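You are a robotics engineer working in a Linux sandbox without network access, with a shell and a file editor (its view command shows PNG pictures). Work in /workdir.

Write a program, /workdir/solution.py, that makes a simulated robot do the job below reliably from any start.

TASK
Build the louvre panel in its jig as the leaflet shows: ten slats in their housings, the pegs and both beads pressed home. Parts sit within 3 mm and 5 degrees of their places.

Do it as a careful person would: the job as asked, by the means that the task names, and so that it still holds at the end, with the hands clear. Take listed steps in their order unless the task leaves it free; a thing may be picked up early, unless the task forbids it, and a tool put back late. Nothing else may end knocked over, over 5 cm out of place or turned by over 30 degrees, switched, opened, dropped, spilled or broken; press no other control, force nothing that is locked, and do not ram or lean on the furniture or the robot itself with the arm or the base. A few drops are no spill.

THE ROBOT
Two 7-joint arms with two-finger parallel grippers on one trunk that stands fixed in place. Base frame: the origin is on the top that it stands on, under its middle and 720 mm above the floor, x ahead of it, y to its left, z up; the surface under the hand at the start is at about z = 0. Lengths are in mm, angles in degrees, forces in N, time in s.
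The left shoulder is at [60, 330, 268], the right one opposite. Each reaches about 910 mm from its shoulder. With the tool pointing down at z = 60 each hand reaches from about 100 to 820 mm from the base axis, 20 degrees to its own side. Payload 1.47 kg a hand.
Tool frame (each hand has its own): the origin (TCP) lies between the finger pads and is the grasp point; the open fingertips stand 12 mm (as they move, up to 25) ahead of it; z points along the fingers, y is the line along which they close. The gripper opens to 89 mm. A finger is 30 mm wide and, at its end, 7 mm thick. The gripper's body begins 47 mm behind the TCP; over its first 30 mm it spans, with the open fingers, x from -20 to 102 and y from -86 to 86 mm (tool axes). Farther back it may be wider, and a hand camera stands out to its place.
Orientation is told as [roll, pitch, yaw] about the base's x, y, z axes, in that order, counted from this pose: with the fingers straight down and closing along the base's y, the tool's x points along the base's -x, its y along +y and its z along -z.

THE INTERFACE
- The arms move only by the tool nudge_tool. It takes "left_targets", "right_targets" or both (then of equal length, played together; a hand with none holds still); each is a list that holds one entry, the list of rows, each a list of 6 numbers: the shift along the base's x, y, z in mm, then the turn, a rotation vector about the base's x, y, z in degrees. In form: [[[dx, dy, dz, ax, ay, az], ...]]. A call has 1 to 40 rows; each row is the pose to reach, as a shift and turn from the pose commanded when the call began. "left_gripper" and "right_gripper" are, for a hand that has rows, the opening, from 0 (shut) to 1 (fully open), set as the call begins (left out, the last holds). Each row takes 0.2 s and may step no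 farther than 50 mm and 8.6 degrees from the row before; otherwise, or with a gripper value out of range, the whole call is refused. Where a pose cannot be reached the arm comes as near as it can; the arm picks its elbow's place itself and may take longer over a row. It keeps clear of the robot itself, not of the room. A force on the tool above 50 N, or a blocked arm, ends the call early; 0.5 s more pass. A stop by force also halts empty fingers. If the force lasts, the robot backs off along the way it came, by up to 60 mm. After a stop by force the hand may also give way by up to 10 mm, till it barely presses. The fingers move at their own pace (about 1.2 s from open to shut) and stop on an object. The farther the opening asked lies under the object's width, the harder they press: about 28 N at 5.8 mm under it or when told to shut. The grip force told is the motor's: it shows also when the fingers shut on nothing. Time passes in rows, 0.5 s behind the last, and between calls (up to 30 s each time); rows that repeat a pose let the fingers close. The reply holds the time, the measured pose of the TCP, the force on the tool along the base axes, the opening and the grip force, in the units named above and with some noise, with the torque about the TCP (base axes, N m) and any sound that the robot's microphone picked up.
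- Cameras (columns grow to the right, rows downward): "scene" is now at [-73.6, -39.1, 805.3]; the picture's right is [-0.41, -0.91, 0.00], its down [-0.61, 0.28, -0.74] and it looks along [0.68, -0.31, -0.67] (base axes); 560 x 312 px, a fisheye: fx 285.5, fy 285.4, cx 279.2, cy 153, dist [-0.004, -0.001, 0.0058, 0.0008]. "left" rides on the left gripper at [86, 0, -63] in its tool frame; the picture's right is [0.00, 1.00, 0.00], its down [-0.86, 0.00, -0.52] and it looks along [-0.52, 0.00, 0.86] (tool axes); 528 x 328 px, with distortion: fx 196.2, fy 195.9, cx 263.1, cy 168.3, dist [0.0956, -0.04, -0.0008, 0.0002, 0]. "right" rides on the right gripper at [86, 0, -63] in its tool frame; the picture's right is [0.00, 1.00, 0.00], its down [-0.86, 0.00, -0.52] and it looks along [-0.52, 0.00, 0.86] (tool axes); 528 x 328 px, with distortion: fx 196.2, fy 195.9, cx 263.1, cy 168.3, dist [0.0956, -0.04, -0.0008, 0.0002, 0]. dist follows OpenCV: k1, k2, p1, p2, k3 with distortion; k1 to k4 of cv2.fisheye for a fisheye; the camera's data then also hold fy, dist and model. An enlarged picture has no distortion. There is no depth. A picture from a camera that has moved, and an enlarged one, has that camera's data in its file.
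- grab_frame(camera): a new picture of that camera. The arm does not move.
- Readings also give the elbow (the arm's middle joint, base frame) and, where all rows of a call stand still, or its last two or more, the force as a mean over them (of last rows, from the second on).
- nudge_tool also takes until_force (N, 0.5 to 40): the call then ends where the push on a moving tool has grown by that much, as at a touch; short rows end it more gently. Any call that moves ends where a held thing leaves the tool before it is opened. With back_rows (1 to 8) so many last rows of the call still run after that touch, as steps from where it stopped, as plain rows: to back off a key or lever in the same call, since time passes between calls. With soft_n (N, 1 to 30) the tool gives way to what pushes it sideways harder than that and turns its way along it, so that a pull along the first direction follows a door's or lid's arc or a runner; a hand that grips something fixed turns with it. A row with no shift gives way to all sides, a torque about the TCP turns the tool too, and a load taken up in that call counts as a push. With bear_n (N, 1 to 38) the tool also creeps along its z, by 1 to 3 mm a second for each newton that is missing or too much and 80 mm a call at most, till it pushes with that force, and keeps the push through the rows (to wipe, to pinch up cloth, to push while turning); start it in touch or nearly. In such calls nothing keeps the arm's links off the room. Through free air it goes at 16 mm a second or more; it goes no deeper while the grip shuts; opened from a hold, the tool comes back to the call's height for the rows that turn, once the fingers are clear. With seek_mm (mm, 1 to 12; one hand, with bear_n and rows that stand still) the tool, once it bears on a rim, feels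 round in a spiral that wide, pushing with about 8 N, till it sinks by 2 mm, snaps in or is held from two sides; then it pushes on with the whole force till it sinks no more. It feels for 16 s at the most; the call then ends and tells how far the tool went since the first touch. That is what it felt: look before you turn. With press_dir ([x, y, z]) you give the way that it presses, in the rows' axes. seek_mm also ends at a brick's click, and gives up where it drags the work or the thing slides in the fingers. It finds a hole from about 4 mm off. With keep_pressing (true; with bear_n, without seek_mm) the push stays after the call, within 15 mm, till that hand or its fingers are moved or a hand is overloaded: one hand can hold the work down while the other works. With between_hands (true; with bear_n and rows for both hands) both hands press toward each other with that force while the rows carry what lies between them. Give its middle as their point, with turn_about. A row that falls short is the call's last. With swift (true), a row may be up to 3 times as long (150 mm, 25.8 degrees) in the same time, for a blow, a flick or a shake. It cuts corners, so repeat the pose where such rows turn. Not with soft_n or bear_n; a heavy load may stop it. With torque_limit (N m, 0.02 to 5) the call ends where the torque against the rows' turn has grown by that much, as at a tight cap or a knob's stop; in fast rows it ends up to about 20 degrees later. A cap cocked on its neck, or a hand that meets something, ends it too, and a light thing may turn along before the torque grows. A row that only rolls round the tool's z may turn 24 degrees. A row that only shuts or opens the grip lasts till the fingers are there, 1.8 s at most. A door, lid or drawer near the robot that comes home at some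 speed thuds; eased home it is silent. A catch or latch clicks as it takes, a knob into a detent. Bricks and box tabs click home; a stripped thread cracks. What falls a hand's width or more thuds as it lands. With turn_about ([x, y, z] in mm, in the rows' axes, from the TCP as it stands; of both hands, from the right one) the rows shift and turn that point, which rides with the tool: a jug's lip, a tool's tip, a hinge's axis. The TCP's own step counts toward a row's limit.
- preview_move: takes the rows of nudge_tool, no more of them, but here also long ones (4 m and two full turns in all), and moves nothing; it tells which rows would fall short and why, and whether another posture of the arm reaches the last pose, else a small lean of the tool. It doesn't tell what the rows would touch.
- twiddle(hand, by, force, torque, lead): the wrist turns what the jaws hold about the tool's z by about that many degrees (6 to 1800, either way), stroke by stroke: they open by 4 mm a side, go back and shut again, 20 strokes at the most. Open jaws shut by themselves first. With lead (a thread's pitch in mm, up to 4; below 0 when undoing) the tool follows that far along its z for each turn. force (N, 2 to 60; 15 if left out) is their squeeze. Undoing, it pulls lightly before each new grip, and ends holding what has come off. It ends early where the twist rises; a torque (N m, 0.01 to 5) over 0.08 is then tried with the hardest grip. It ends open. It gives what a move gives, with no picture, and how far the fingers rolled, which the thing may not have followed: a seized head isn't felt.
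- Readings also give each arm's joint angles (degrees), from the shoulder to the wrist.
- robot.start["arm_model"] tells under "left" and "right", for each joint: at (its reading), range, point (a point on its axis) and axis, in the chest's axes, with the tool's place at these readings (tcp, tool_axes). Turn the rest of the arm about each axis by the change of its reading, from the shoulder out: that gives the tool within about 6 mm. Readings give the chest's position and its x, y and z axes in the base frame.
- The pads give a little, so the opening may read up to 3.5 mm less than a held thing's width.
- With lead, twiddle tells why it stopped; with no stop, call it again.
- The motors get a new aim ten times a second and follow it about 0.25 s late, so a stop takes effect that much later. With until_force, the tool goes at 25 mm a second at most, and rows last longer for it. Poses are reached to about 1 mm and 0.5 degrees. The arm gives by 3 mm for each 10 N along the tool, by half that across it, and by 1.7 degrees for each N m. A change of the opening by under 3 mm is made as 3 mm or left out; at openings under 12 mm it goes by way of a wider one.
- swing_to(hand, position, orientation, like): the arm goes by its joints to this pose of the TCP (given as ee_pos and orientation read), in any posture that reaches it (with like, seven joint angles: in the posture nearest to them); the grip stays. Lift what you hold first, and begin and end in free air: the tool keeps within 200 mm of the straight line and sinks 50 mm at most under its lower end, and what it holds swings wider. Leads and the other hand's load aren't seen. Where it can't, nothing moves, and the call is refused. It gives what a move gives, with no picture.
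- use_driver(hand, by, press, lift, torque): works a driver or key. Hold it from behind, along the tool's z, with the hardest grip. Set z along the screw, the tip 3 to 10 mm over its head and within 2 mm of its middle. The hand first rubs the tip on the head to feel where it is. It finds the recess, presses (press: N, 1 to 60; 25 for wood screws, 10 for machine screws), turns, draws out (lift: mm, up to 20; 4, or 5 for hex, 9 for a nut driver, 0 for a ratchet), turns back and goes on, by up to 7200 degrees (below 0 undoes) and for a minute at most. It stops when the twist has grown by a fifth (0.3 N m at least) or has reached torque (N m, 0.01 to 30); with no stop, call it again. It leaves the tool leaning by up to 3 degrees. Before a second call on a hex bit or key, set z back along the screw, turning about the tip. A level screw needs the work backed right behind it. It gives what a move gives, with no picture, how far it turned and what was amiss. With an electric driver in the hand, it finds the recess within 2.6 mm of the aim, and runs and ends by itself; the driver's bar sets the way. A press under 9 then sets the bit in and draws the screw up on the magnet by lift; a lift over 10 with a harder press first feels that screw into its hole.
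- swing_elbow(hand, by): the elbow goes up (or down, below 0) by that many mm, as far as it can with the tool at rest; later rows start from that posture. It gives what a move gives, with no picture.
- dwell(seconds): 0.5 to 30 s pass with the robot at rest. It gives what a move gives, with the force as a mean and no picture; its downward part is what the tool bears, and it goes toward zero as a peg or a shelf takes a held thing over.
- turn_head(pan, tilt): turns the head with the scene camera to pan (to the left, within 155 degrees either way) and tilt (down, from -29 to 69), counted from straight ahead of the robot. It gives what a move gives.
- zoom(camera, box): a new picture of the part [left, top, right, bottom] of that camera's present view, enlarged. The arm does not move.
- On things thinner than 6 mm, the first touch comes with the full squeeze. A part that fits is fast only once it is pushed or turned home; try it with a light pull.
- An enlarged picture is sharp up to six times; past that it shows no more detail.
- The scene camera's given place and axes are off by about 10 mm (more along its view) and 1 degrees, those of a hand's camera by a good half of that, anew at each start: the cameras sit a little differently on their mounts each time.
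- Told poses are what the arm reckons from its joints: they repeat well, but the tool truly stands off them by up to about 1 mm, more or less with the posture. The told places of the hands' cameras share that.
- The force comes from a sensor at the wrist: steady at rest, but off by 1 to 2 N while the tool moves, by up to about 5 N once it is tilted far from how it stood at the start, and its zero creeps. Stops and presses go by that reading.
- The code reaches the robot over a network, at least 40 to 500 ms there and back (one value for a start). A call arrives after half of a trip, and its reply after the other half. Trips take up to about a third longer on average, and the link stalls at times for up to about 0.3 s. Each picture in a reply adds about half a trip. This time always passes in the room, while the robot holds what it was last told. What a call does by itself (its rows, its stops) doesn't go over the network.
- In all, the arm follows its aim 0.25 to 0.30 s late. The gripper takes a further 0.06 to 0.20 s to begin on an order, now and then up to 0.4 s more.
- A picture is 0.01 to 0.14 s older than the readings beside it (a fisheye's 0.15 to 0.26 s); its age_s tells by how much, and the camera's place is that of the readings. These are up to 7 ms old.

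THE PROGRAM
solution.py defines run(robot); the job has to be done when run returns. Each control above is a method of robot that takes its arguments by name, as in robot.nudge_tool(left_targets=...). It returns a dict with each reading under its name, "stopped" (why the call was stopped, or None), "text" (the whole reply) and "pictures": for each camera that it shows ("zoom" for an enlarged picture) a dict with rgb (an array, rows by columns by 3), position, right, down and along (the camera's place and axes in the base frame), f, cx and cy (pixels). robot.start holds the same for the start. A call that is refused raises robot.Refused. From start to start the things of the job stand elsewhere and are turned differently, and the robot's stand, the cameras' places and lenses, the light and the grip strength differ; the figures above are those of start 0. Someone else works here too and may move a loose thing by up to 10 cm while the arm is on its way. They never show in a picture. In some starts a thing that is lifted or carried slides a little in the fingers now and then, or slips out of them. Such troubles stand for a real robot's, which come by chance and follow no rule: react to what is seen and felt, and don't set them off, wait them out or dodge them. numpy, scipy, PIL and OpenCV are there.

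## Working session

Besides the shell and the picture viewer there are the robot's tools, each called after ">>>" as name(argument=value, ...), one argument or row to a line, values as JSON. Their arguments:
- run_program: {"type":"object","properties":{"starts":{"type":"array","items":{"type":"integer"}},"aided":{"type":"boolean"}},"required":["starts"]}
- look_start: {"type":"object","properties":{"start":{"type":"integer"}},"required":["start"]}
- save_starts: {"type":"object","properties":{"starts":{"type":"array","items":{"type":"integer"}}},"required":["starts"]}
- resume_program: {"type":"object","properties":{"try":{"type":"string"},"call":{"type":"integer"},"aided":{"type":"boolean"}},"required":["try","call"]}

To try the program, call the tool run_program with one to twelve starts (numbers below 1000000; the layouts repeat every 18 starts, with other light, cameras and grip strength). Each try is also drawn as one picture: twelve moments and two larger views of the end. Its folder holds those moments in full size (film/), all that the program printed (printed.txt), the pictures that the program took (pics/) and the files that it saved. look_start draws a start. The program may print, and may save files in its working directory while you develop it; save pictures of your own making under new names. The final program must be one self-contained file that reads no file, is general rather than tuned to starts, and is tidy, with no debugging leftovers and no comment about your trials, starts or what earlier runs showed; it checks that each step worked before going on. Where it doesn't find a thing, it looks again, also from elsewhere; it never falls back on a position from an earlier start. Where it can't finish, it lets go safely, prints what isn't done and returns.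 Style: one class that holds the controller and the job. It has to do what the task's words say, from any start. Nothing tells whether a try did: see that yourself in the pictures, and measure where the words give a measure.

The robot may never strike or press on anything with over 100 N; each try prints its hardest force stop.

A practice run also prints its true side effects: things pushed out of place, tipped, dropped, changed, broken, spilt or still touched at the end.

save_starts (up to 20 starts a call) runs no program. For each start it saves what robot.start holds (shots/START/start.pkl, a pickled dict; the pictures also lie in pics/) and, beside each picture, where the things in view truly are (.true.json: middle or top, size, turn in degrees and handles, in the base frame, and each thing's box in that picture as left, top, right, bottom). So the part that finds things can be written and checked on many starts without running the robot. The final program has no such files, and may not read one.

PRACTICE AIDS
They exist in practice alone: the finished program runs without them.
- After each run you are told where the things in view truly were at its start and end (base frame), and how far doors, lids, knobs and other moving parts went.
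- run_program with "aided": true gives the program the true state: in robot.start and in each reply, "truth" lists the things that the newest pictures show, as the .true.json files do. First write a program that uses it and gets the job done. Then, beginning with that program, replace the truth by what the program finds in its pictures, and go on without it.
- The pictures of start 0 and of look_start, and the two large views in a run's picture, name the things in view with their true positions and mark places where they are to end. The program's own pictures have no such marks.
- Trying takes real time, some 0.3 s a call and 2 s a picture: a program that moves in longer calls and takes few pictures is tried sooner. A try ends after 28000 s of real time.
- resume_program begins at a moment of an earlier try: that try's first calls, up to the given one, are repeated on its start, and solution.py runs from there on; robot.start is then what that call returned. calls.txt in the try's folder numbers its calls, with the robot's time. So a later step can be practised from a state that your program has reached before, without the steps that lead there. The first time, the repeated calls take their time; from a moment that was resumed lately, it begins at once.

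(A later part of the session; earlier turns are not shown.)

```bash
cd /workdir && cut -c1-200 runs/026_start0/log.txt | sed -n 1,215p
```

```text
search 0.64 jig@[ 500.4 -132.1    5.7   -0.2   -0.3    0.2]  0.6s
> calibrate right t=16
mount True [-1.5  2.7  6.1 -0.1 -0.4  0.3] jig [ 496.7 -128.5    0.     0.     0.    -0.2] cast [ 0.9 -0.6]
> calibrate left t=31
mount True [-0.6  2.5  2.8  0.1  0.2  0.2] jig [ 496.5 -127.     0.     0.     0.    -0.1] cast [5.8 4.1]
> take_stock t=53
 search 0.62 closing stile@[720.5 -91.3  17.  -66.4  70.  -72.4] err [ 0.5 -0.3 -1. ] yaw 87.0 tilt 90 10.6s
 refit 0.79 last 0.72 closing stile@[720.8 -91.9  18.6 -64.4  68.  -73.9] err [ 0.8 -0.9  0.6] yaw 87.0 tilt 90 #44
 search 0.78 rail@[ 453.5 -498.4   31.1    0.1    0.2  178.8] err [-1.5 -0.4 -0.9] yaw -91.0 tilt 0 6.1s
 refit 0.78 last 0.82 rail@[ 454.5 -499.1   32.1   -0.1   -0.1  178.9] err [-0.5 -1.1  0.1] yaw -91.0 tilt 0 #49
stock missing [] 18.3s
head [ 5.5  5.6  3.4  0.6 -0.1  0.8] [3.  4.4] 2.0s
> fill hinge stile t=117
> fill closing stile t=117
 plan closing stile@[720.8 -91.9  18.6 -64.4  68.  -73.9] 10.1s 
      right [  80.3  -29.8    0.   -20.5  116.4 -116.4] w34 
      left [  1.7   0.   21.7  31.3   0.  177.3] w36
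 > pick right grip [  80.3  -29.8    0.   -20.5  116.4 -116.4] w34 o52 of closing stile@[720.8 -91.9  18.6 -64.4  68.  -73.9] t=117
  refit 0.77 last 0.77 closing stile@[720.7 -92.8  18.7 -64.4  68.  -73.7] err [ 0.7 -1.8  0.7] yaw 87.0 tilt 90 #55
  refit 0.74 last 0.71 closing stile@[720.9 -92.7  18.4 -64.4  68.1 -73.6] err [ 0.9 -1.7  0.4] yaw 87.0 tilt 90 #57
  . #59 r {'until_force': 4} [714.2, -172.3, 47.9] F [0.1, -0.4, 0.0] w 51.9 J [5, 46, 5, 83, 22, 45, 86]  
  . #60 r  [714.4, -172.5, 48.4] F [0.1, -0.1, 0.3] w 34.8 J [5, 46, 5, 83, 22, 45, 86]  
   refit 0.78 last 0.78 closing stile@[721.5 -94.2  49.  -67.   66.9 -76.3] err [ 0.5 -1.2 -0. ] yaw 87.0 tilt 87 #62
   held [  81.2  -30.2    0.4  -23.5  114.4 -114.2]
 plan closing stile@[721.5 -94.2  49.  -67.   66.9 -76.3] 0.5s 
      right [  81.2  -30.2    0.4  -23.5  114.4 -114.2] w34 
      left [  1.7   0.   21.7  31.3   0.  177.3] w36
 > hand_over left grip [  1.7   0.   21.7  31.3   0.  177.3] w36 o50 of closing stile@[721.5 -94.2  49.  -67.   66.9 -76.3] t=144
   refit 0.77 last 0.77 closing stile@[515.2   1.9 165.4 -33.4 -28.2  -3.1] err [ 0.2 -2.1  0.4] yaw -174.0 tilt 44 #64
   held [  83.3  -28.6    0.6  -23.3  114.5 -114. ]
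  refit 0.40 last 0.40 closing stile@[515.4   3.7 164.1 -33.5 -28.3  -3.2] err [-0.6  0.7 -0.9] yaw -174.0 tilt 44 #67
  . #69 l {'until_force': 4} [507.2, 15.6, 180.5] F [0.1, 0.0, -0.5] w 50.1 J [3, 8, 26, 125, 43, 34, -14]  
  . #70 l  [507.4, 15.6, 180.6] F [0.2, 0.0, -0.4] w 36.0 J [3, 8, 26, 125, 43, 33, -14]  
   refit 0.44 last 0.44 closing stile@[515.7   3.7 163.9 -33.6 -28.6  -3.1] err [-0.3  0.7 -0.1] yaw -174.0 tilt 44 #74
   held [   1.2   -0.    21.6  -31.8   -0.1 -177. ]
 > insert closing stile t=176
   refit 0.35 last 0.35 closing stile@[ 578.7 -131.3   73.9    0.3   -0.4   90. ] err [-0.3 -3.3  0.9] yaw -90.0 tilt 0 #77
   held [   5.8   -0.1   20.   -32.5   -0.1 -177. ]
  frame 0.77 [496.38, -127.45, 0.05]
   refit 0.37 last 0.37 closing stile@[ 578.7 -126.4   51.5   -0.     0.1   90.1] err [-0.3 -2.4  1.5] yaw -90.0 tilt 1 #79
   held [  5.1   0.   20.   32.5   0.  176.9]
  frame 0.77 [496.58, -127.63, 0.04]
  . #81 l {'until_force': 5} [578.7, -122.9, 63.8] F [0.2, -0.7, -1.7] w 36.0 J [30, 46, 10, 83, 15, 40, 116] row 8 (left hand): TOUCH; the commanded pose now lies on the row's lin 
  . #82 l {'bear_n': 10, 'seek_mm': 3} [578.3, -124.0, 52.5] F [0.5, -1.4, -0.2] w 36.0 J [28, 46, 12, 86, 18, 36, 111] row 11 (left hand): it sank and bears again, or is held from two sides ['the lef
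  . #83 l {'until_force': 4} [578.4, -124.4, 53.0] F [1.5, -4.1, -1.5] w 36.0 J [30, 47, 10, 84, 16, 38, 114]  
   frame 0.72 [496.36, -126.56, 0.01]
   refit 0.56 last 0.56 closing stile@[ 578.5 -125.9   33.8   -0.9   -1.6   89.8] err [-0.5  1.1  1.8] yaw -90.0 tilt 0 #87
  proud 1.8
> fill rail 1 t=208
 > pick right grip [20.   0.  29.2  0.   0.   0. ] w40 o50 of rail@[ 454.5 -499.1   32.1   -0.1   -0.1  178.9] t=208
  refit 0.86 last 0.86 rail@[ 454.4 -499.2   31.9   -0.1   -0.1  178.9] err [-0.6 -1.2 -0.1] yaw -91.0 tilt 0 #90
  refit 0.86 last 0.81 rail@[ 454.2 -499.    31.5   -0.    -0.1  178.9] err [-0.8 -1.  -0.5] yaw -91.0 tilt 0 #92
  . #94 r {'until_force': 4} [434.4, -499.0, 64.0] F [-0.1, -0.3, 0.8] w 50.7 J [-41, 6, 17, 141, -3, 34, -21] row 15 (right hand): TOUCH; the commanded pose now lies on the row's l 
  !! pick the fingers met something above the rail
 > find rail@None t=222
  search 0.81 rail@[ 454.6 -498.8   32.4    1.3   -0.1   -1.1] err [-0.4 -0.8  0.4] yaw -91.0 tilt 0 2.6s
  refit 0.80 last 0.82 rail@[ 454.6 -499.    32.1    0.1   -0.    -1.2] err [-0.4 -1.   0.1] yaw -91.0 tilt 0 #104
 > pick right grip [  0.    0.   29.2   0.    0.  180. ] w40 o50 of rail@[ 454.6 -499.    32.1    0.1   -0.    -1.2] t=245
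  refit 0.87 last 0.87 rail@[ 454.5 -498.8   32.     0.1   -0.    -1.1] err [-0.5 -0.8 -0. ] yaw -91.0 tilt 0 #106
  refit 0.89 last 0.85 rail@[ 454.4 -498.8   31.8    0.1    0.2   -1.1] err [-0.6 -0.8 -0.2] yaw -91.0 tilt 0 #108
  . #110 r {'until_force': 4} [454.7, -498.8, 64.1] F [0.4, 0.1, 1.0] w 49.5 J [-27, 9, 4, 137, -1, 35, -21] row 15 (right hand): TOUCH; the commanded pose now lies on the row's l 
  !! pick the fingers met something above the rail
 > find rail@None t=255
  search 0.82 rail@[ 454.7 -498.6   32.1    1.3    0.    -1.1] err [-0.3 -0.6  0.1] yaw -91.0 tilt 0 2.7s
  refit 0.79 last 0.82 rail@[ 454.6 -499.    32.1    0.1   -0.1   -1.1] err [-0.4 -1.   0.1] yaw -91.0 tilt 0 #120
 > pick right grip [  0.    0.   29.2   0.    0.  180. ] w40 o50 of rail@[ 454.6 -499.    32.1    0.1   -0.1   -1.1] t=278
  refit 0.87 last 0.87 rail@[ 454.3 -498.9   32.1    0.1   -0.    -1.2] err [-0.7 -0.9  0.1] yaw -91.0 tilt 0 #122
  refit 0.88 last 0.84 rail@[ 454.3 -498.9   31.8    0.1    0.1   -1.1] err [-0.7 -0.9 -0.2] yaw -91.0 tilt 0 #124
  . #126 r {'until_force': 4} [454.7, -499.1, 64.1] F [0.0, -0.1, 0.6] w 49.5 J [-18, 9, -5, 137, 1, 34, -23] row 15 (right hand): TOUCH; the commanded pose now lies on the row's l 
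  !! pick the fingers met something above the rail
 > find rail@None t=289
  search 0.81 rail@[ 454.7 -498.8   32.1   -0.1   -1.6  178.8] err [-0.3 -0.8  0.1] yaw -91.0 tilt 0 2.6s
  refit 0.79 last 0.82 rail@[ 454.7 -499.2   32.2    0.    -0.   178.8] err [-0.3 -1.2  0.2] yaw -91.0 tilt 0 #136
 > pick right grip [20.   0.  29.2  0.   0.   0. ] w40 o50 of rail@[ 454.7 -499.2   32.2    0.    -0.   178.8] t=312
  refit 0.85 last 0.85 rail@[ 454.6 -499.1   32.     0.    -0.   178.9] err [-0.4 -1.1 -0. ] yaw -91.0 tilt 0 #138
  refit 0.86 last 0.82 rail@[ 454.5 -499.    31.8    0.2   -0.1  178.9] err [-0.5 -1.  -0.2] yaw -91.0 tilt 0 #140
  . #142 r {'until_force': 4} [434.2, -498.8, 63.9] F [-0.2, -0.2, 0.7] w 49.5 J [-14, 6, -10, 141, 1, 33, -24] row 14 (right hand): TOUCH; the commanded pose now lies on the row's l 
  . #144 r  [434.7, -498.9, 65.4] F [-0.9, -0.2, 2.9] w 39.6 J [-14, 6, -10, 141, 2, 33, -25]  
   refit 0.80 last 0.80 rail@[ 454.  -499.5   66.5    0.8    0.1  178.8] err [-1.  -0.5 -0.5] yaw -91.0 tilt 0 #146
   held [19.5 -0.6 34.1 -0.   0.6  0.2]
 > insert rail 1 t=326
   refit 0.79 last 0.79 rail@[ 495.3   43.7   91.4   -0.2    0.3 -179.8] err [-1.7 -1.3 -1.6] yaw -90.0 tilt 0 #149
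   held [18.9 -0.8 34.2 -0.   0.5  0.2]
  frame 0.72 [495.82, -129.0, -0.4]
   refit 0.79 last 0.79 rail@[497.2  40.4  71.9   0.3  -0.4 179.8] err [-1.8 -1.6 -1.1] yaw -90.0 tilt 0 #151
   held [18.7 -0.8 34.  -0.   0.6  0.2]
  frame 0.77 [495.74, -129.22, -0.41]
  . #153 r {'until_force': 5} [478.6, 41.9, 82.3] F [0.3, -0.2, 0.8] w 39.6 J [24, 28, 19, 106, -12, 48, 50] row 15 (right hand): TOUCH; the commanded pose now lies on the row's l 
  . #154 r {'bear_n': 10, 'seek_mm': 3} [477.5, 42.8, 73.2] F [0.1, -0.3, 1.1] w 39.6 J [27, 27, 17, 110, -17, 41, 56] row 11 (right hand): it sank and bears again, or is held from two side ['the righ
  !! insert it does not go in
 > insert rail 1 t=347
   refit 0.79 last 0.79 rail@[496.5  40.7  92.   -1.2   0.3 179.5] err [-2.5 -1.3 -1. ] yaw -90.0 tilt 1 #158
   held [18.  -0.5 34.2 -0.  -0.4  0.2]
  frame 0.78 [495.88, -128.45, -0.25]
   refit 0.80 last 0.80 rail@[497.6  41.   71.8  -0.2   0.3 179.5] err [-2.4 -1.  -1.2] yaw -90.0 tilt 0 #160
   held [18.  -0.5 33.9 -0.  -0.3  0.2]
  frame 0.81 [495.7, -129.06, -0.31]
  . #162 r {'until_force': 5} [478.4, 42.2, 81.2] F [0.0, -0.2, -0.7] w 39.6 J [25, 29, 18, 105, -11, 49, 49] row 15 (right hand): TOUCH; the commanded pose now lies on the row's l 
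  . #163 r {'bear_n': 10, 'seek_mm': 3} [477.1, 42.0, 64.6] F [-0.2, -0.6, 1.2] w 39.6 J [26, 30, 18, 106, -12, 46, 49] row 11 (right hand): it sank and bears again, or is held from two side ['the rig
  . #164 r {'until_force': 4} [478.0, 42.2, 65.5] F [-1.6, -0.1, -1.3] w 39.6 J [26, 30, 18, 106, -12, 46, 49]  
   frame 0.66 [495.95, -129.4, -0.34]
   refit 0.69 last 0.69 rail@[497.1  40.6  31.5   0.5   0.3 179.8] err [-0.9 -1.4 -0.5] yaw -90.0 tilt 0 #168
  proud -0.5
> fill rail 2 t=366
 > pick right grip [  0.    0.   21.7   0.    0.  180. ] w40 o58 of rail@[ 465.6 -552.2   31.4   -0.1   -0.1   -0.2] t=366
  refit 0.86 last 0.86 rail@[ 466.7 -553.    31.8   -0.     0.1   -0.2] err [-0.3 -1.  -0.2] yaw 90.0 tilt 0 #170
  refit 0.87 last 0.83 rail@[ 466.8 -553.1   31.8   -0.     0.2   -0.2] err [-0.2 -1.1 -0.2] yaw 90.0 tilt 0 #172
  . #174 r {'until_force': 4} [467.2, -553.4, 53.9] F [0.5, -0.6, 0.1] w 57.9 J [-21, 16, -8, 129, 3, 35, -31]  
  . #175 r  [467.1, -553.3, 53.8] F [0.2, -0.9, 0.4] w 39.6 J [-21, 16, -8, 129, 3, 35, -31]  
   refit 0.78 last 0.78 rail@[ 466.8 -553.6   67.2   -0.1    0.4   -0.6] err [-1.2 -0.6 -0.8] yaw 90.0 tilt 0 #177
   held [   0.4    0.2   22.5    0.3   -0.  -179.7]
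 > insert rail 2 t=382
   refit 0.74 last 0.74 rail@[ 494.6 -299.8   91.8   -0.    -0.1   -0.3] err [-1.4 -0.8 -1.2] yaw 90.0 tilt 0 #180
   held [   0.6    0.7   22.6    0.2   -0.1 -179.5]
  frame 0.73 [497.31, -129.09, -0.28]
   refit 0.78 last 0.78 rail@[ 496.7 -299.3   72.3   -0.1   -0.    -0.3] err [-0.3 -1.3 -0.7] yaw 90.0 tilt 0 #182
   held [   0.2    0.9   22.4    0.3   -0.2 -179.5]
  frame 0.71 [497.28, -128.94, -0.29]
  . #184 r {'until_force': 5} [497.2, -298.3, 68.6] F [0.3, -0.7, -0.9] w 39.6 J [-2, 9, 6, 135, -2, 35, 5] row 15 (right hand): TOUCH; the commanded pose now lies on the row's l 
  . #185 r {'bear_n': 10, 'seek_mm': 3} [495.2, -306.8, 53.8] F [10.9, -1.4, 1.6] w 39.6 J [-2, 11, 5, 137, -2, 31, 4]  ['the right tool went since the first touch: [-2.5, -8.8, 0.0]']
  . #186 r {'until_force': 4} [495.1, -306.3, 53.2] F [1.4, -0.6, -0.2] w 39.6 J [-2, 11, 5, 137, -2, 32, 5] row 5 (right hand): TOUCH; the commanded pose now lies on the row's li 
   frame 0.69 [497.28, -127.87, -0.19]
   refit 0.87 last 0.87 rail@[ 495.6 -307.3   31.5   -0.1    0.3   -0.3] err [-0.4 -1.3 -0.5] yaw 90.0 tilt 0 #190
  proud inf
 > pick right grip [  0.    0.   21.7   0.    0.  180. ] w40 o58 of rail@[ 495.6 -307.3   31.5   -0.1    0.3   -0.3] t=415
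  refit 0.86 last 0.86 rail@[ 495.6 -307.3   31.4   -0.1    0.3   -0.2] err [-0.4 -1.3 -0.6] yaw 90.0 tilt 0 #192
  refit 0.88 last 0.85 rail@[ 495.6 -307.2   31.3   -0.     0.3   -0.3] err [-0.4 -1.2 -0.7] yaw 90.0 tilt 0 #194
  . #196 r {'until_force': 4} [495.1, -306.8, 53.0] F [0.3, -0.3, 0.4] w 57.9 J [-2, 11, 5, 136, -2, 33, 5]  
  . #197 r  [495.2, -307.0, 53.2] F [0.2, -0.9, 0.4] w 39.6 J [-2, 11, 5, 136, -2, 33, 4]  
   refit 0.72 last 0.72 rail@[ 495.9 -307.3   67.8   -0.    -0.1   -0.2] err [-0.1 -0.3 -0.2] yaw 90.0 tilt 0 #199
   held [  -0.5    0.4   21.6   -0.4   -0.1 -179.8]
 > insert rail 2 t=428
   refit 0.75 last 0.75 rail@[ 496.4 -298.3   91.8   -0.     0.4   -0.3] err [-0.6 -1.3 -0.2] yaw 90.0 tilt 0 #202
   held [  -0.6    0.5   21.8    0.4   -0.1 -179.7]
  frame 0.71 [496.96, -127.77, -0.21]
   refit 0.80 last 0.80 rail@[ 496.2 -298.2   71.6   -0.1   -0.1   -0.3] err [-0.8 -1.2 -0.4] yaw 90.0 tilt 0 #204
   held [  -0.1    0.5   22.     0.4   -0.1 -179.7]
  frame 0.72 [496.93, -127.8, -0.16]
  . #206 r {'until_force': 5} [496.7, -297.3, 53.2] F [-0.1, -0.6, 2.6] w 39.6 J [-1, 12, 5, 135, -2, 33, 6]  
   frame 0.71 [497.12, -127.66, -0.26]
   refit 0.82 last 0.82 rail@[ 497.  -298.2   30.9    0.1    0.7   -0.2] err [-1.  -1.2 -1.1] yaw 90.0 tilt 0 #210
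  proud -1.2
> inspect [4] t=443
 frame 0.66 [496.63, -128.28, -0.2]
unfilled []
> fill hinge stile t=448
> fill closing stile t=448
> fill rail 1 t=448
> fill rail 2 t=448
> fill peg 1 t=448
 > pick right grip [36.1 -0.   0.  69.3 69.3 69.3] w13 o31 of peg@[ 635.7 -459.8   38.7   66.6  -70.9   66.6] t=448
  refit 0.77 last 0.69 peg@[ 636.1 -460.    38.8   66.6  -70.9   66.7] err [-0.9 71.  -0.2] yaw 90.0 tilt 0 #217
  refit 0.79 last 0.63 peg@[ 636.2 -460.    38.7   66.6  -70.9   66.7] err [-0.8 71.  -0.3] yaw 90.0 tilt 0 #220
  . #222 r {'until_force': 4} [636.7, -460.2, 75.5] F [0.3, -0.5, 0.9] w 30.3 J [-12, 33, -1, 97, 1, 50, -10]  
  . #223 r  [636.3, -460.0, 74.2] F [0.0, 0.0, 0.3] w 12.9 J [-12, 33, -1, 98, 1, 49, -10]  
   refit 0.47 last 0.44 peg@[ 636.3 -460.5   91.9   66.8  -70.7   66.5] err [-0.7 70.5 52.9] yaw 90.0 tilt 0 #226
   held [35.4  0.3 -0.3 69.2 69.4 69.4]
 > insert peg 1 t=463
   refit 0.65 last 0.58 peg@[578.8  41.4 109.7  90.7 -51.9  90.4] err [-58.2 536.4  70.7] yaw 90.0 tilt 0 #230
   held [34.9  0.  -0.4 68.9 69.7 69.8]
  frame 0.57 [496.05, -128.06, -0.21]
   refit 0.65 last 0.56 peg@[578.9  41.8  89.3  90.8 -52.5  90.6] err [-0.1 -1.2  0.3] yaw 124.0 tilt 1 #233
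   held [35.   0.1 -0.2 68.9 69.9 69.9]
  frame 0.59 [496.07, -127.73, -0.24]
  . #235 r {'until_force': 5} [579.3, 42.6, 93.0] F [0.4, -0.3, 0.4] w 12.9 J [26, 41, 14, 82, -11, 57, 12] row 19 (right hand): TOUCH; the commanded pose now lies on the row's l 
  . #236 r {'bear_n': 10, 'seek_mm': 3} [579.4, 43.2, 86.7] F [-0.1, -0.4, 1.0] w 12.9 J [26, 41, 13, 83, -11, 56, 13] row 11 (right hand): it sank and bears again, or is held from two side ['the righ
   frame 0.66 [496.26, -127.64, -0.25]
   refit 0.70 last 0.66 peg@[580.3  42.8  52.4  90.4 -53.1  90.4] err [-56.7 573.8  13.4] yaw 90.0 tilt 0 #241
  proud 13.4
 > press peg@[580.3  42.8  52.4  90.4 -53.1  90.4] peg 1 35 t=487
  . #242 r  [580.5, 42.5, 136.9] F [0.6, -0.1, 0.1] w 0.0 J [30, 39, 8, 78, -6, 64, 39]  
  . #244 r {'until_force': 3} [580.5, 42.7, 97.0] F [0.3, -0.6, 0.7] w 0.0 J [30, 41, 8, 80, -6, 59, 39] row 8 (right hand): TOUCH; the commanded pose now lies on the row's li 
  . #245 r {'bear_n': 35} [579.2, 42.1, 83.8] F [0.8, -0.2, 35.5] w 0.0 J [30, 41, 8, 83, -6, 55, 39]  ['heard: snap']
> fill peg 2 t=501
 > pick right grip [36.1 -0.   0.  69.3 69.3 69.3] w13 o31 of peg@[ 635.7 -495.8   38.8   62.2  -73.4   62.3] t=501
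  refit 0.76 last 0.69 peg@[ 636.3 -496.5   38.9   62.2  -73.5   62.3] err [-0.7 34.5 -0.1] yaw 90.0 tilt 0 #249
  refit 0.78 last 0.64 peg@[ 636.4 -496.3   38.9   62.2  -73.5   62.3] err [-0.6 34.7 -0.1] yaw 90.0 tilt 0 #252
  . #254 r {'until_force': 4} [636.2, -495.5, 75.3] F [0.5, -0.6, 0.3] w 30.9 J [-11, 35, -6, 95, 4, 51, -9]  
  . #255 r  [636.2, -495.5, 75.3] F [0.6, -0.5, 0.2] w 12.9 J [-11, 35, -6, 95, 4, 51, -9]  
   refit 0.47 last 0.53 peg@[ 636.6 -496.6   90.5   62.   -73.3   62.3] err [-0.4 34.4 51.5] yaw 90.0 tilt 0 #258
   held [36.8  0.3 -0.6 69.1 69.1 69.4]
 > insert peg 2 t=516
   refit 0.55 last 0.49 peg@[414.4  43.1 110.  100.8 -42.2 100.4] err [-222.6  574.1   71. ] yaw 90.0 tilt 0 #262
   held [36.2  0.1 -0.4 69.1 69.4 69.5]
  frame 0.63 [496.1, -128.49, -0.2]
   refit 0.58 last 0.55 peg@[414.1  41.8  89.2 100.9 -42.1 100.3] err [ 0.1 -1.2  0.2] yaw 144.0 tilt 0 #265
   held [36.1  0.  -0.3 69.1 69.5 69.5]
  frame 0.69 [495.82, -128.52, -0.23]
  . #267 r {'until_force': 5} [414.5, 42.2, 94.4] F [0.7, 0.4, 0.3] w 12.9 J [26, 19, 21, 117, -10, 44, 9] row 19 (right hand): TOUCH; the commanded pose now lies on the row's l 
  . #268 r {'bear_n': 10, 'seek_mm': 3} [415.3, 43.0, 87.5] F [-0.1, -0.4, 1.1] w 12.9 J [27, 20, 21, 117, -10, 44, 9] row 11 (right hand): it sank and bears again, or is held from two side ['the righ
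   frame 0.60 [495.87, -128.69, -0.14]
   refit 0.72 last 0.66 peg@[415.7  42.8  52.5 100.3 -41.9 100.6] err [ 0.7 -0.2  1.5] yaw 144.0 tilt 2 #273
  proud 13.5
 > press peg@[415.7  42.8  52.5 100.3 -41.9 100.6] peg 2 35 t=540
  . #274 r  [416.3, 42.9, 137.8] F [0.7, -0.4, 0.1] w 0.0 J [21, 16, 27, 114, -10, 52, -37]  
  . #276 r {'until_force': 3} [415.5, 43.1, 96.7] F [0.7, -0.2, 0.4] w 0.0 J [22, 20, 26, 116, -12, 46, -35] row 8 (right hand): TOUCH; the commanded pose now lies on the row's li 
  . #277 r {'bear_n': 35} [414.7, 42.2, 83.9] F [0.8, 1.4, 32.4] w 0.0 J [22, 21, 26, 118, -14, 43, -34]  ['heard: snap']
> fill peg 3 t=554
 > pick right grip [36.1 -0.   0.  69.3 69.3 69.3] w13 o31 of peg@[ 635.7 -531.8   38.8   53.9  -77.7   53.9] t=554
  refit 0.75 last 0.68 peg@[ 636.4 -532.2   38.9   53.9  -77.7   54. ] err [-0.6 -1.2 -0.1] yaw 90.0 tilt 0 #281
  refit 0.79 last 0.64 peg@[ 636.6 -532.2   39.1   53.9  -77.8   54. ] err [-0.4 -1.2  0.1] yaw 90.0 tilt 0 #284
  . #286 r {'until_force': 4} [636.6, -531.8, 75.5] F [0.6, 0.0, -0.1] w 30.9 J [-14, 37, -6, 91, 4, 52, -2]  
  . #287 r  [636.5, -531.7, 75.3] F [1.0, 0.2, 0.0] w 12.9 J [-14, 37, -6, 91, 4, 52, -2]  
   refit 0.51 last 0.51 peg@[ 636.1 -532.8   91.3   53.9  -77.3   54.1] err [-0.9 -0.8  0.3] yaw 90.0 tilt 0 #290
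   held [36.1  0.  -0.3 69.2 69.4 69.4]
 > insert peg 3 t=570
   refit 0.60 last 0.58 peg@[ 577.  -299.2  109.5   69.3  -69.    69.1] err [ 0.  -1.2  0.5] yaw 110.0 tilt 0 #294
   held [35.9 -0.1 -0.4 69.1 69.6 69.6]
  frame 0.62 [497.07, -128.01, -0.03]
   refit 0.64 last 0.58 peg@[ 578.9 -298.1   89.1   69.4  -69.    69.1] err [-0.1 -1.1  0.1] yaw 110.0 tilt 0 #297
   held [35.9 -0.3 -0.6 69.1 69.7 69.6]
  frame 0.63 [496.91, -128.06, -0.02]
  . #299 r {'until_force': 5} [579.6, -297.6, 94.2] F [0.7, -0.4, -0.3] w 12.9 J [2, 19, 2, 116, -1, 45, 4] row 19 (right hand): TOUCH; the commanded pose now lies on the row's l 
  . #300 r {'bear_n': 10, 'seek_mm': 3} [580.0, -297.4, 87.6] F [-0.1, -0.1, 1.0] w 12.9 J [2, 20, 2, 116, -1, 43, 4] row 11 (right hand): it sank and bears again, or is held from two side ['the right
   frame 0.65 [497.03, -127.68, -0.07]
```

View /workdir/runs/026_start0/film.png

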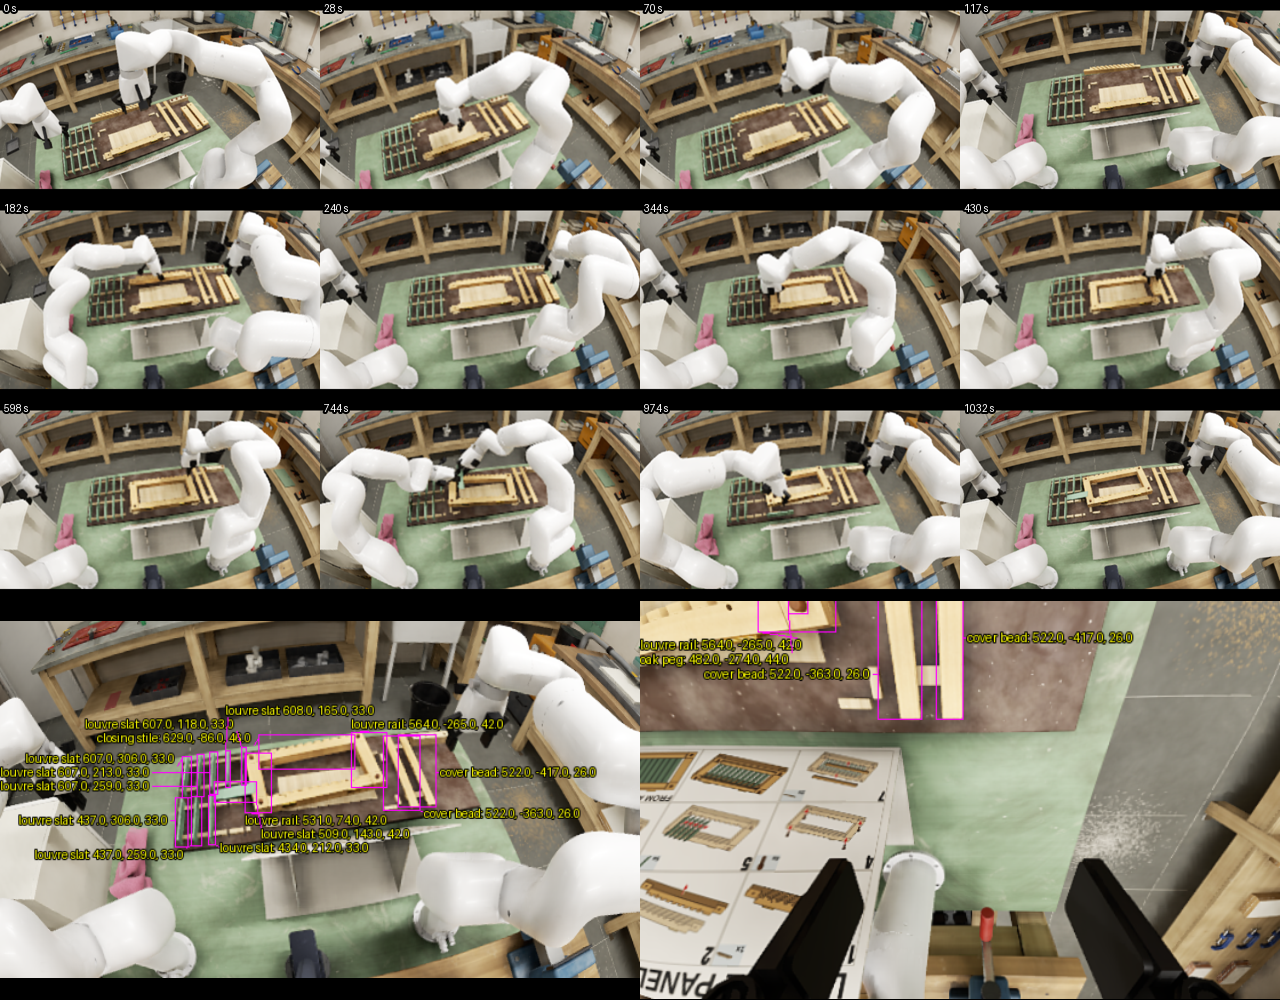

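```bash
cd /workdir && cut -c1-215 runs/026_start0/log.txt | sed -n 238,370p; cat runs/026_start0/printed.txt | tail -25
```

```text
  . #332 r {'bear_n': 10, 'seek_mm': 3} [415.7, -297.3, 87.0] F [0.3, -0.1, 0.7] w 12.9 J [0, -8, 5, 152, 1, 35, 5] row 11 (right hand): it sank and bears again, or is held from two side ['the right tool went since 
   frame 0.73 [496.94, -128.29, -0.2]
   refit 0.63 last 0.58 peg@[ 416.1 -297.9   52.6   69.1  -69.2   69. ] err [ 1.1 -0.9  1.6] yaw 103.0 tilt 2 #337
  proud 13.5
 > press peg@[ 416.1 -297.9   52.6   69.1  -69.2   69. ] peg 4 35 t=640
  . #338 r  [416.1, -297.9, 137.6] F [0.9, -0.3, 0.2] w 0.0 J [1, -14, 4, 148, 2, 46, 4]  
  . #340 r {'until_force': 3} [415.8, -297.6, 97.0] F [0.3, 0.0, 1.0] w 0.0 J [1, -8, 5, 150, 1, 38, 4] row 9 (right hand): TOUCH; the commanded pose now lies on the row's li 
  . #341 r {'bear_n': 35} [415.0, -297.7, 83.6] F [1.4, 1.1, 33.6] w 0.0 J [1, -7, 5, 152, 1, 35, 4]  ['heard: snap']
> inspect [4] t=653
 frame 0.67 [496.31, -128.44, -0.21]
unfilled []
> fill peg 1 t=659
> fill peg 2 t=659
> fill peg 3 t=659
> fill peg 4 t=659
> fill slat 1 t=659
 > pick left grip [  0.    0.   34.1   0.    0.  180. ] w6 o24 of slat@[437.  118.1  33.    0.    0.2   0.1] t=659
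  refit 0.65 last 0.65 slat@[436.4 117.7  33.    0.    0.2   0.1] err [-0.6 -0.3  0. ] yaw 90.0 tilt 0 #350
  refit 0.67 last 0.66 slat@[436.7 117.7  33.2   0.    0.2   0. ] err [-0.3 -0.3  0.2] yaw 90.0 tilt 0 #353
  . #355 l {'until_force': 4} [437.3, 118.0, 67.5] F [0.3, 0.1, 0.5] w 24.0 J [1, 10, 28, 136, -8, 36, 35]  
  . #356 l  [437.3, 118.0, 67.6] F [0.3, 0.1, 0.6] w 6.0 J [1, 10, 28, 136, -8, 36, 35]  
 > insert slat 1 t=679
   refit 0.71 last 0.68 slat@[495.7  44.4  80.4 -44.6   0.3  -0.4] err [-0.3  0.4  0.4] yaw 90.0 tilt 44 #361
   held [  0.8  -0.   34.4   0.    0.1 179.9]
  frame 0.62 [496.85, -126.83, 0.04]
   refit 0.67 last 0.67 slat@[496.3  31.2  66.  -44.9   0.   -0.3] err [-0.7  0.2 -0. ] yaw 90.0 tilt 44 #364
   held [  0.9  -0.   34.4   0.    0.1 179.9]
  frame 0.62 [496.92, -126.87, 0.03]
  . #366 l {'until_force': 5} [498.1, 51.1, 86.4] F [-0.5, 0.1, 0.9] w 6.0 J [-10, 21, 32, 127, 64, 35, -35] row 6 (left hand): TOUCH; the commanded pose now lies on the row's lin 
  . #367 l {'bear_n': 10, 'seek_mm': 3} [495.7, 29.4, 72.4] F [-0.5, 0.7, 0.5] w 6.0 J [-9, 23, 38, 130, 84, 23, -56] row 11 (left hand): it sank and bears again, or is held from two sides ['the left tool went since
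  . #368 l {'until_force': 4} [498.2, 40.9, 79.2] F [-0.8, 0.3, 3.1] w 6.3 J [-9, 22, 33, 128, 67, 32, -39] row 15 (left hand): TOUCH; the commanded pose now lies on the row's li 
   frame 0.67 [495.89, -127.65, -0.1]
   refit 0.37 last 0.37 slat@[496.8   8.8  44.1 -45.1 -12.7   7. ] err [-2.2  0.8 -3.9] yaw 87.0 tilt 49 #372
  proud inf
 plan slat@[496.8   8.8  44.1 -45.1 -12.7   7. ] 2.5s 
      right [  20.   -18.5    0.     0.  -127.3  127.3] w36 
      left [-20.    0.   34.1   0.    0.  180. ] w6
 > pick right grip [  20.   -18.5    0.     0.  -127.3  127.3] w36 o46 of slat@[496.8   8.8  44.1 -45.1 -12.7   7. ] t=705
  refit 0.46 last 0.46 slat@[495.7   9.4  44.3 -44.8 -13.9   9.7] err [-3.3  1.4 -3.7] yaw 87.0 tilt 49 #375
  refit 0.47 last 0.44 slat@[495.4   9.1  44.8 -44.6 -14.7  11.1] err [-3.6  1.1 -3.2] yaw 87.0 tilt 49 #377
  . #379 r {'until_force': 4} [515.9, 1.3, 61.2] F [0.9, -0.1, 0.4] w 46.5 J [19, 29, 6, 115, 68, 43, -50]  
  . #380 r  [515.9, 1.5, 61.7] F [0.7, 0.7, 1.5] w 36.0 J [19, 29, 6, 115, 68, 43, -50]  
 plan slat@[492.4 -10.9  66.4 -44.2 -14.4  11.1] 0.4s 
      right [  20.   -18.9    0.     0.  -127.3  127.3] w36 
      left [-20.    0.   34.1   0.    0.  180. ] w6
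 > hand_over left grip [-20.    0.   34.1   0.    0.  180. ] w6 o20 of slat@[492.4 -10.9  66.4 -44.2 -14.4  11.1] t=726
   refit 0.45 last 0.48 slat@[556.1  -8.4 122.5 -43.2 -19.9 -10.3] err [-0.9 -0.4 -0.5] yaw 64.0 tilt 53 #384
   held [  26.2  -10.7    0.6  -29.1  111.3 -110.8]
  refit 0.61 last 0.61 slat@[557.   -7.9 122.1 -43.5 -19.7  -9.7] err [-0.   0.1 -0.9] yaw 64.0 tilt 53 #387
  . #389 l {'until_force': 4} [530.0, 15.8, 138.2] F [0.3, 0.3, -0.3] w 20.4 J [22, 14, 6, 126, 83, 30, -55]  
  . #390 l  [530.0, 16.7, 137.7] F [-0.2, 1.3, -0.4] w 6.3 J [21, 14, 6, 126, 83, 30, -56]  
   refit 0.67 last 0.61 slat@[557.1  -7.6 122.4 -43.5 -19.5  -9.3] err [ 0.1 -0.6 -1.6] yaw 68.0 tilt 49 #395
   held [-20.8  -0.1  34.1   0.    0.  179.9]
 > insert slat 1 t=753
   refit 0.66 last 0.60 slat@[495.5  45.9  80.8 -45.    0.1   0.4] err [-0.5 -0.1 -0.2] yaw 91.0 tilt 46 #399
   held [ -20.9   -0.1   34.1   -0.    -0.  -180. ]
  frame 0.28 [496.02, -127.8, -0.19]
  !! insert the frame is not where it was
 > insert slat 1 t=756
   refit 0.70 last 0.65 slat@[495.7  44.   79.  -45.    2.2  -0.9] err [-0.3 -0.   0. ] yaw 90.0 tilt 45 #403
   held [ -20.7   -0.2   34.1   -0.    -0.  -180. ]
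  frame 0.29 [496.38, -128.57, -0.17]
  !! insert the frame is not where it was
 > insert slat 1 t=760
   refit 0.69 last 0.65 slat@[495.5  42.9  79.1 -45.    2.1  -0.9] err [-0.5 -0.1  0.1] yaw 90.0 tilt 45 #407
   held [ -20.8   -0.1   34.1   -0.    -0.  -179.9]
  frame 0.30 [496.66, -128.04, -0.04]
  !! insert the frame is not where it was
 > lay_down t=763
  . #409 l {'until_force': 3} [637.4, 12.9, 78.2] F [0.6, -0.2, 1.4] w 6.0 J [28, 47, 1, 73, -2, 60, -60] row 18 (left hand): TOUCH; the commanded pose now lies on the row's li 
 > find slat@None t=776
  search 0.68 slat@[638.2  -6.9  33.3  -0.2   0.1 -90.2] err [ 0.2 -0.9  0.3] yaw 0.0 tilt 0 1.5s
  refit 0.66 last 0.76 slat@[639.5  -7.   32.9   2.8  -3.7 -90. ] err [ 1.5 -1.  -0.1] yaw 0.0 tilt 0 #423
 > pick left grip [-20.    0.   34.1   0.    0.  180. ] w6 o24 of slat@[639.5  -7.   32.9   2.8  -3.7 -90. ] t=805
  refit 0.69 last 0.69 slat@[639.2  -6.   33.    2.8  -3.7 -90.5] err [ 1.2 -0.  -0. ] yaw 0.0 tilt 0 #426
  refit 0.75 last 0.74 slat@[639.   -5.7  33.2   2.8  -3.6 -90.2] err [1.  0.3 0.2] yaw 0.0 tilt 0 #428
  . #430 l {'until_force': 4} [635.5, 14.7, 88.3] F [-0.2, 0.1, 1.1] w 24.0 J [29, 42, 1, 81, -3, 53, -60] row 9 (left hand): TOUCH; the commanded pose now lies on the row's lin 
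  !! pick the fingers met something above the slat
 > find slat@None t=820
  search 0.43 slat@[653.2  -3.9  18.4  69.3  81.4  71.9] err [ 1.2 -0.9  0.4] yaw -170.0 tilt 90 1.5s
  refit 0.40 last 0.32 slat@[652.7  -4.   19.   68.9  80.5  72.3] err [ 0.7 -1.   1. ] yaw -170.0 tilt 90 #444
  search 0.36 slat@[710.4 100.5   6.   67.   66.7  70.8] err [103.4 -17.5 -27. ] yaw 90.0 tilt 0 1.4s
  refit 0.30 last 0.22 slat@[710.2 101.2   9.8  66.   67.3  69. ] err [103.2 -16.8 -23.2] yaw 90.0 tilt 0 #450
  search 0.36 slat@[710.4  86.9   5.7  71.7 -71.4 -67.9] err [ 58.4  89.9 -12.3] yaw -170.0 tilt 90 1.4s
  refit 0.32 last 0.24 slat@[709.6  86.8   9.7  71.7 -71.1 -68.2] err [57.6 89.8 -8.3] yaw -170.0 tilt 90 #454
  > take_stock t=878
   search 0.31 slat@[712.  -64.3   1.2  69.5 -68.4 -70.1] err [ 60.  -61.3 -16.8] yaw -170.0 tilt 90 3.6s
  stock missing ['slat'] 4.0s
  search 0.43 slat@[655.1  -4.6  25.4  87.8 102.1  54.3] err [ 3.1 -1.6  7.4] yaw -170.0 tilt 90 1.6s
  refit 0.48 last 0.42 slat@[654.4  -4.1  26.4  86.2 101.   55.1] err [ 2.4 -1.1  8.4] yaw -170.0 tilt 90 #480
 > pick left grip [  0.    0.   34.1   0.    0.  180. ] w6 o24 of slat@[437.  165.2  33.3   0.3   0.1  -0.2] t=929
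  refit 0.68 last 0.68 slat@[435.8 164.8  33.3   0.3   0.1   0. ] err [-1.2 -0.2  0.3] yaw 90.0 tilt 0 #483
  refit 0.68 last 0.66 slat@[436.7 164.7  33.4   0.2   0.1  -0. ] err [-0.3 -0.3  0.4] yaw 90.0 tilt 0 #485
  . #487 l {'until_force': 4} [437.2, 164.4, 67.8] F [0.1, -0.1, 0.5] w 24.0 J [22, 5, 1, 140, 0, 34, 24]  
  . #488 l  [437.0, 164.6, 67.5] F [0.1, 0.0, 0.4] w 6.0 J [22, 6, 1, 140, -1, 34, 25]  
 > insert slat 1 t=947
   refit 0.71 last 0.69 slat@[495.9  41.7  77.3 -44.7   0.1  -0.4] err [-1.1  0.7  0.3] yaw 90.0 tilt 44 #493
   held [   0.7   -0.1   37.9    0.2   -0.1 -179.9]
  frame 0.16 [494.5, -129.23, 0.01]
  !! insert the frame is not where it was
 > insert slat 1 t=950
   refit 0.72 last 0.70 slat@[494.2  42.9  79.7 -44.9   0.   -0.4] err [-0.8 -0.1 -0.3] yaw 90.0 tilt 45 #497
   held [   0.6   -0.1   37.9    0.2   -0.2 -179.9]
  frame 0.16 [491.85, -130.47, 0.03]
  !! insert the frame is not where it was
 > lay_down t=954
  . #499 l {'until_force': 3} [371.6, 18.2, 71.2] F [0.2, -0.1, 0.7] w 6.0 J [31, 10, 14, 134, -4, 36, -42] row 22 (left hand): TOUCH; the commanded pose now lies on the row's li 
 > find slat@None t=968
  search 0.78 slat@[367.   18.7  33.6  13.9  13.9  89.2] err [-5.  -0.3  0.6] yaw 0.0 tilt 0 1.6s
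  refit 0.55 last 0.73 slat@[365.5  18.6  33.7  18.1  17.8  88.6] err [-6.5 -0.4  0.7] yaw 0.0 tilt 0 #511
 > pick left grip [ 0.   0.  38.1  0.   0.   0. ] w6 o16 of slat@[365.5  18.6  33.7  18.1  17.8  88.6] t=989
  refit 0.80 last 0.80 slat@[365.9  20.3  33.6  18.1  17.8  88.4] err [-6.1  1.3  0.6] yaw 0.0 tilt 0 #513
  refit 0.78 last 0.71 slat@[365.9  20.5  33.3  18.1  17.9  88.6] err [-6.1  1.5  0.3] yaw 0.0 tilt 0 #515
  . #517 l {'until_force': 4} [380.9, 20.3, 68.3] F [0.4, -0.1, 0.6] w 15.6 J [18, 24, 22, 115, 6, 61, -55]  
  . #518 l  [381.0, 20.3, 68.4] F [0.5, 0.0, 0.6] w 6.3 J [18, 24, 22, 115, 6, 61, -55]  
 > insert slat 1 t=1005
   refit 0.40 last 0.31 slat@[492.2  42.   80.7   0.1  68.6 166.1] err [-1.8 -4.   2.7] yaw 90.0 tilt 27 #523
   held [-0.2 -0.  38.2  0.  -0.   0. ]
  frame 0.15 [491.15, -131.1, 0.48]
  !! insert the frame is not where it was
 > insert slat 1 t=1011
   refit 0.40 last 0.31 slat@[ 489.5   42.1   81.     0.3  -69.2 -165.9] err [-2.5 -3.9  3. ] yaw 90.0 tilt 28 #527
   held [-0.3 -0.1 38.2  0.  -0.   0.1]
  frame 0.16 [490.47, -130.72, 0.61]
  !! insert the frame is not where it was
 > insert slat 1 t=1014
   refit 0.41 last 0.32 slat@[ 488.7   42.5   81.1    0.6  -68.5 -165.8] err [-2.3 -3.5  3.1] yaw 91.0 tilt 27 #531
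   held [-0.3 -0.2 38.2  0.  -0.   0.2]
  frame 0.17 [490.17, -130.3, 0.48]
  !! insert the frame is not where it was
 > lay_down t=1017
  . #533 l {'until_force': 3} [528.9, 139.7, 113.1] F [0.1, 0.2, 1.3] w 6.3 J [9, 15, 13, 118, -5, 47, -64] row 5 (left hand): TOUCH; the commanded pose now lies on the row's lin 
END t=1032 calls 536 cpu 89
rail 1: the fingers met something above the rail
rail 1: the fingers met something above the rail
rail 1: the fingers met something above the rail
rail 1: it does not go in
slat 1: the frame is not where it was
slat 1: the frame is not where it was
slat 1: the frame is not where it was
slat 1: the fingers met something above the slat
slat 1: the frame is not where it was
slat 1: the frame is not where it was
slat 1: the frame is not where it was
slat 1: the frame is not where it was
slat 1: the frame is not where it was
Not done: slat 1, slat 2, slat 3, slat 4, slat 5, slat 6, slat 7, slat 8, slat 9, slat 10, bead 1, bead 2
```

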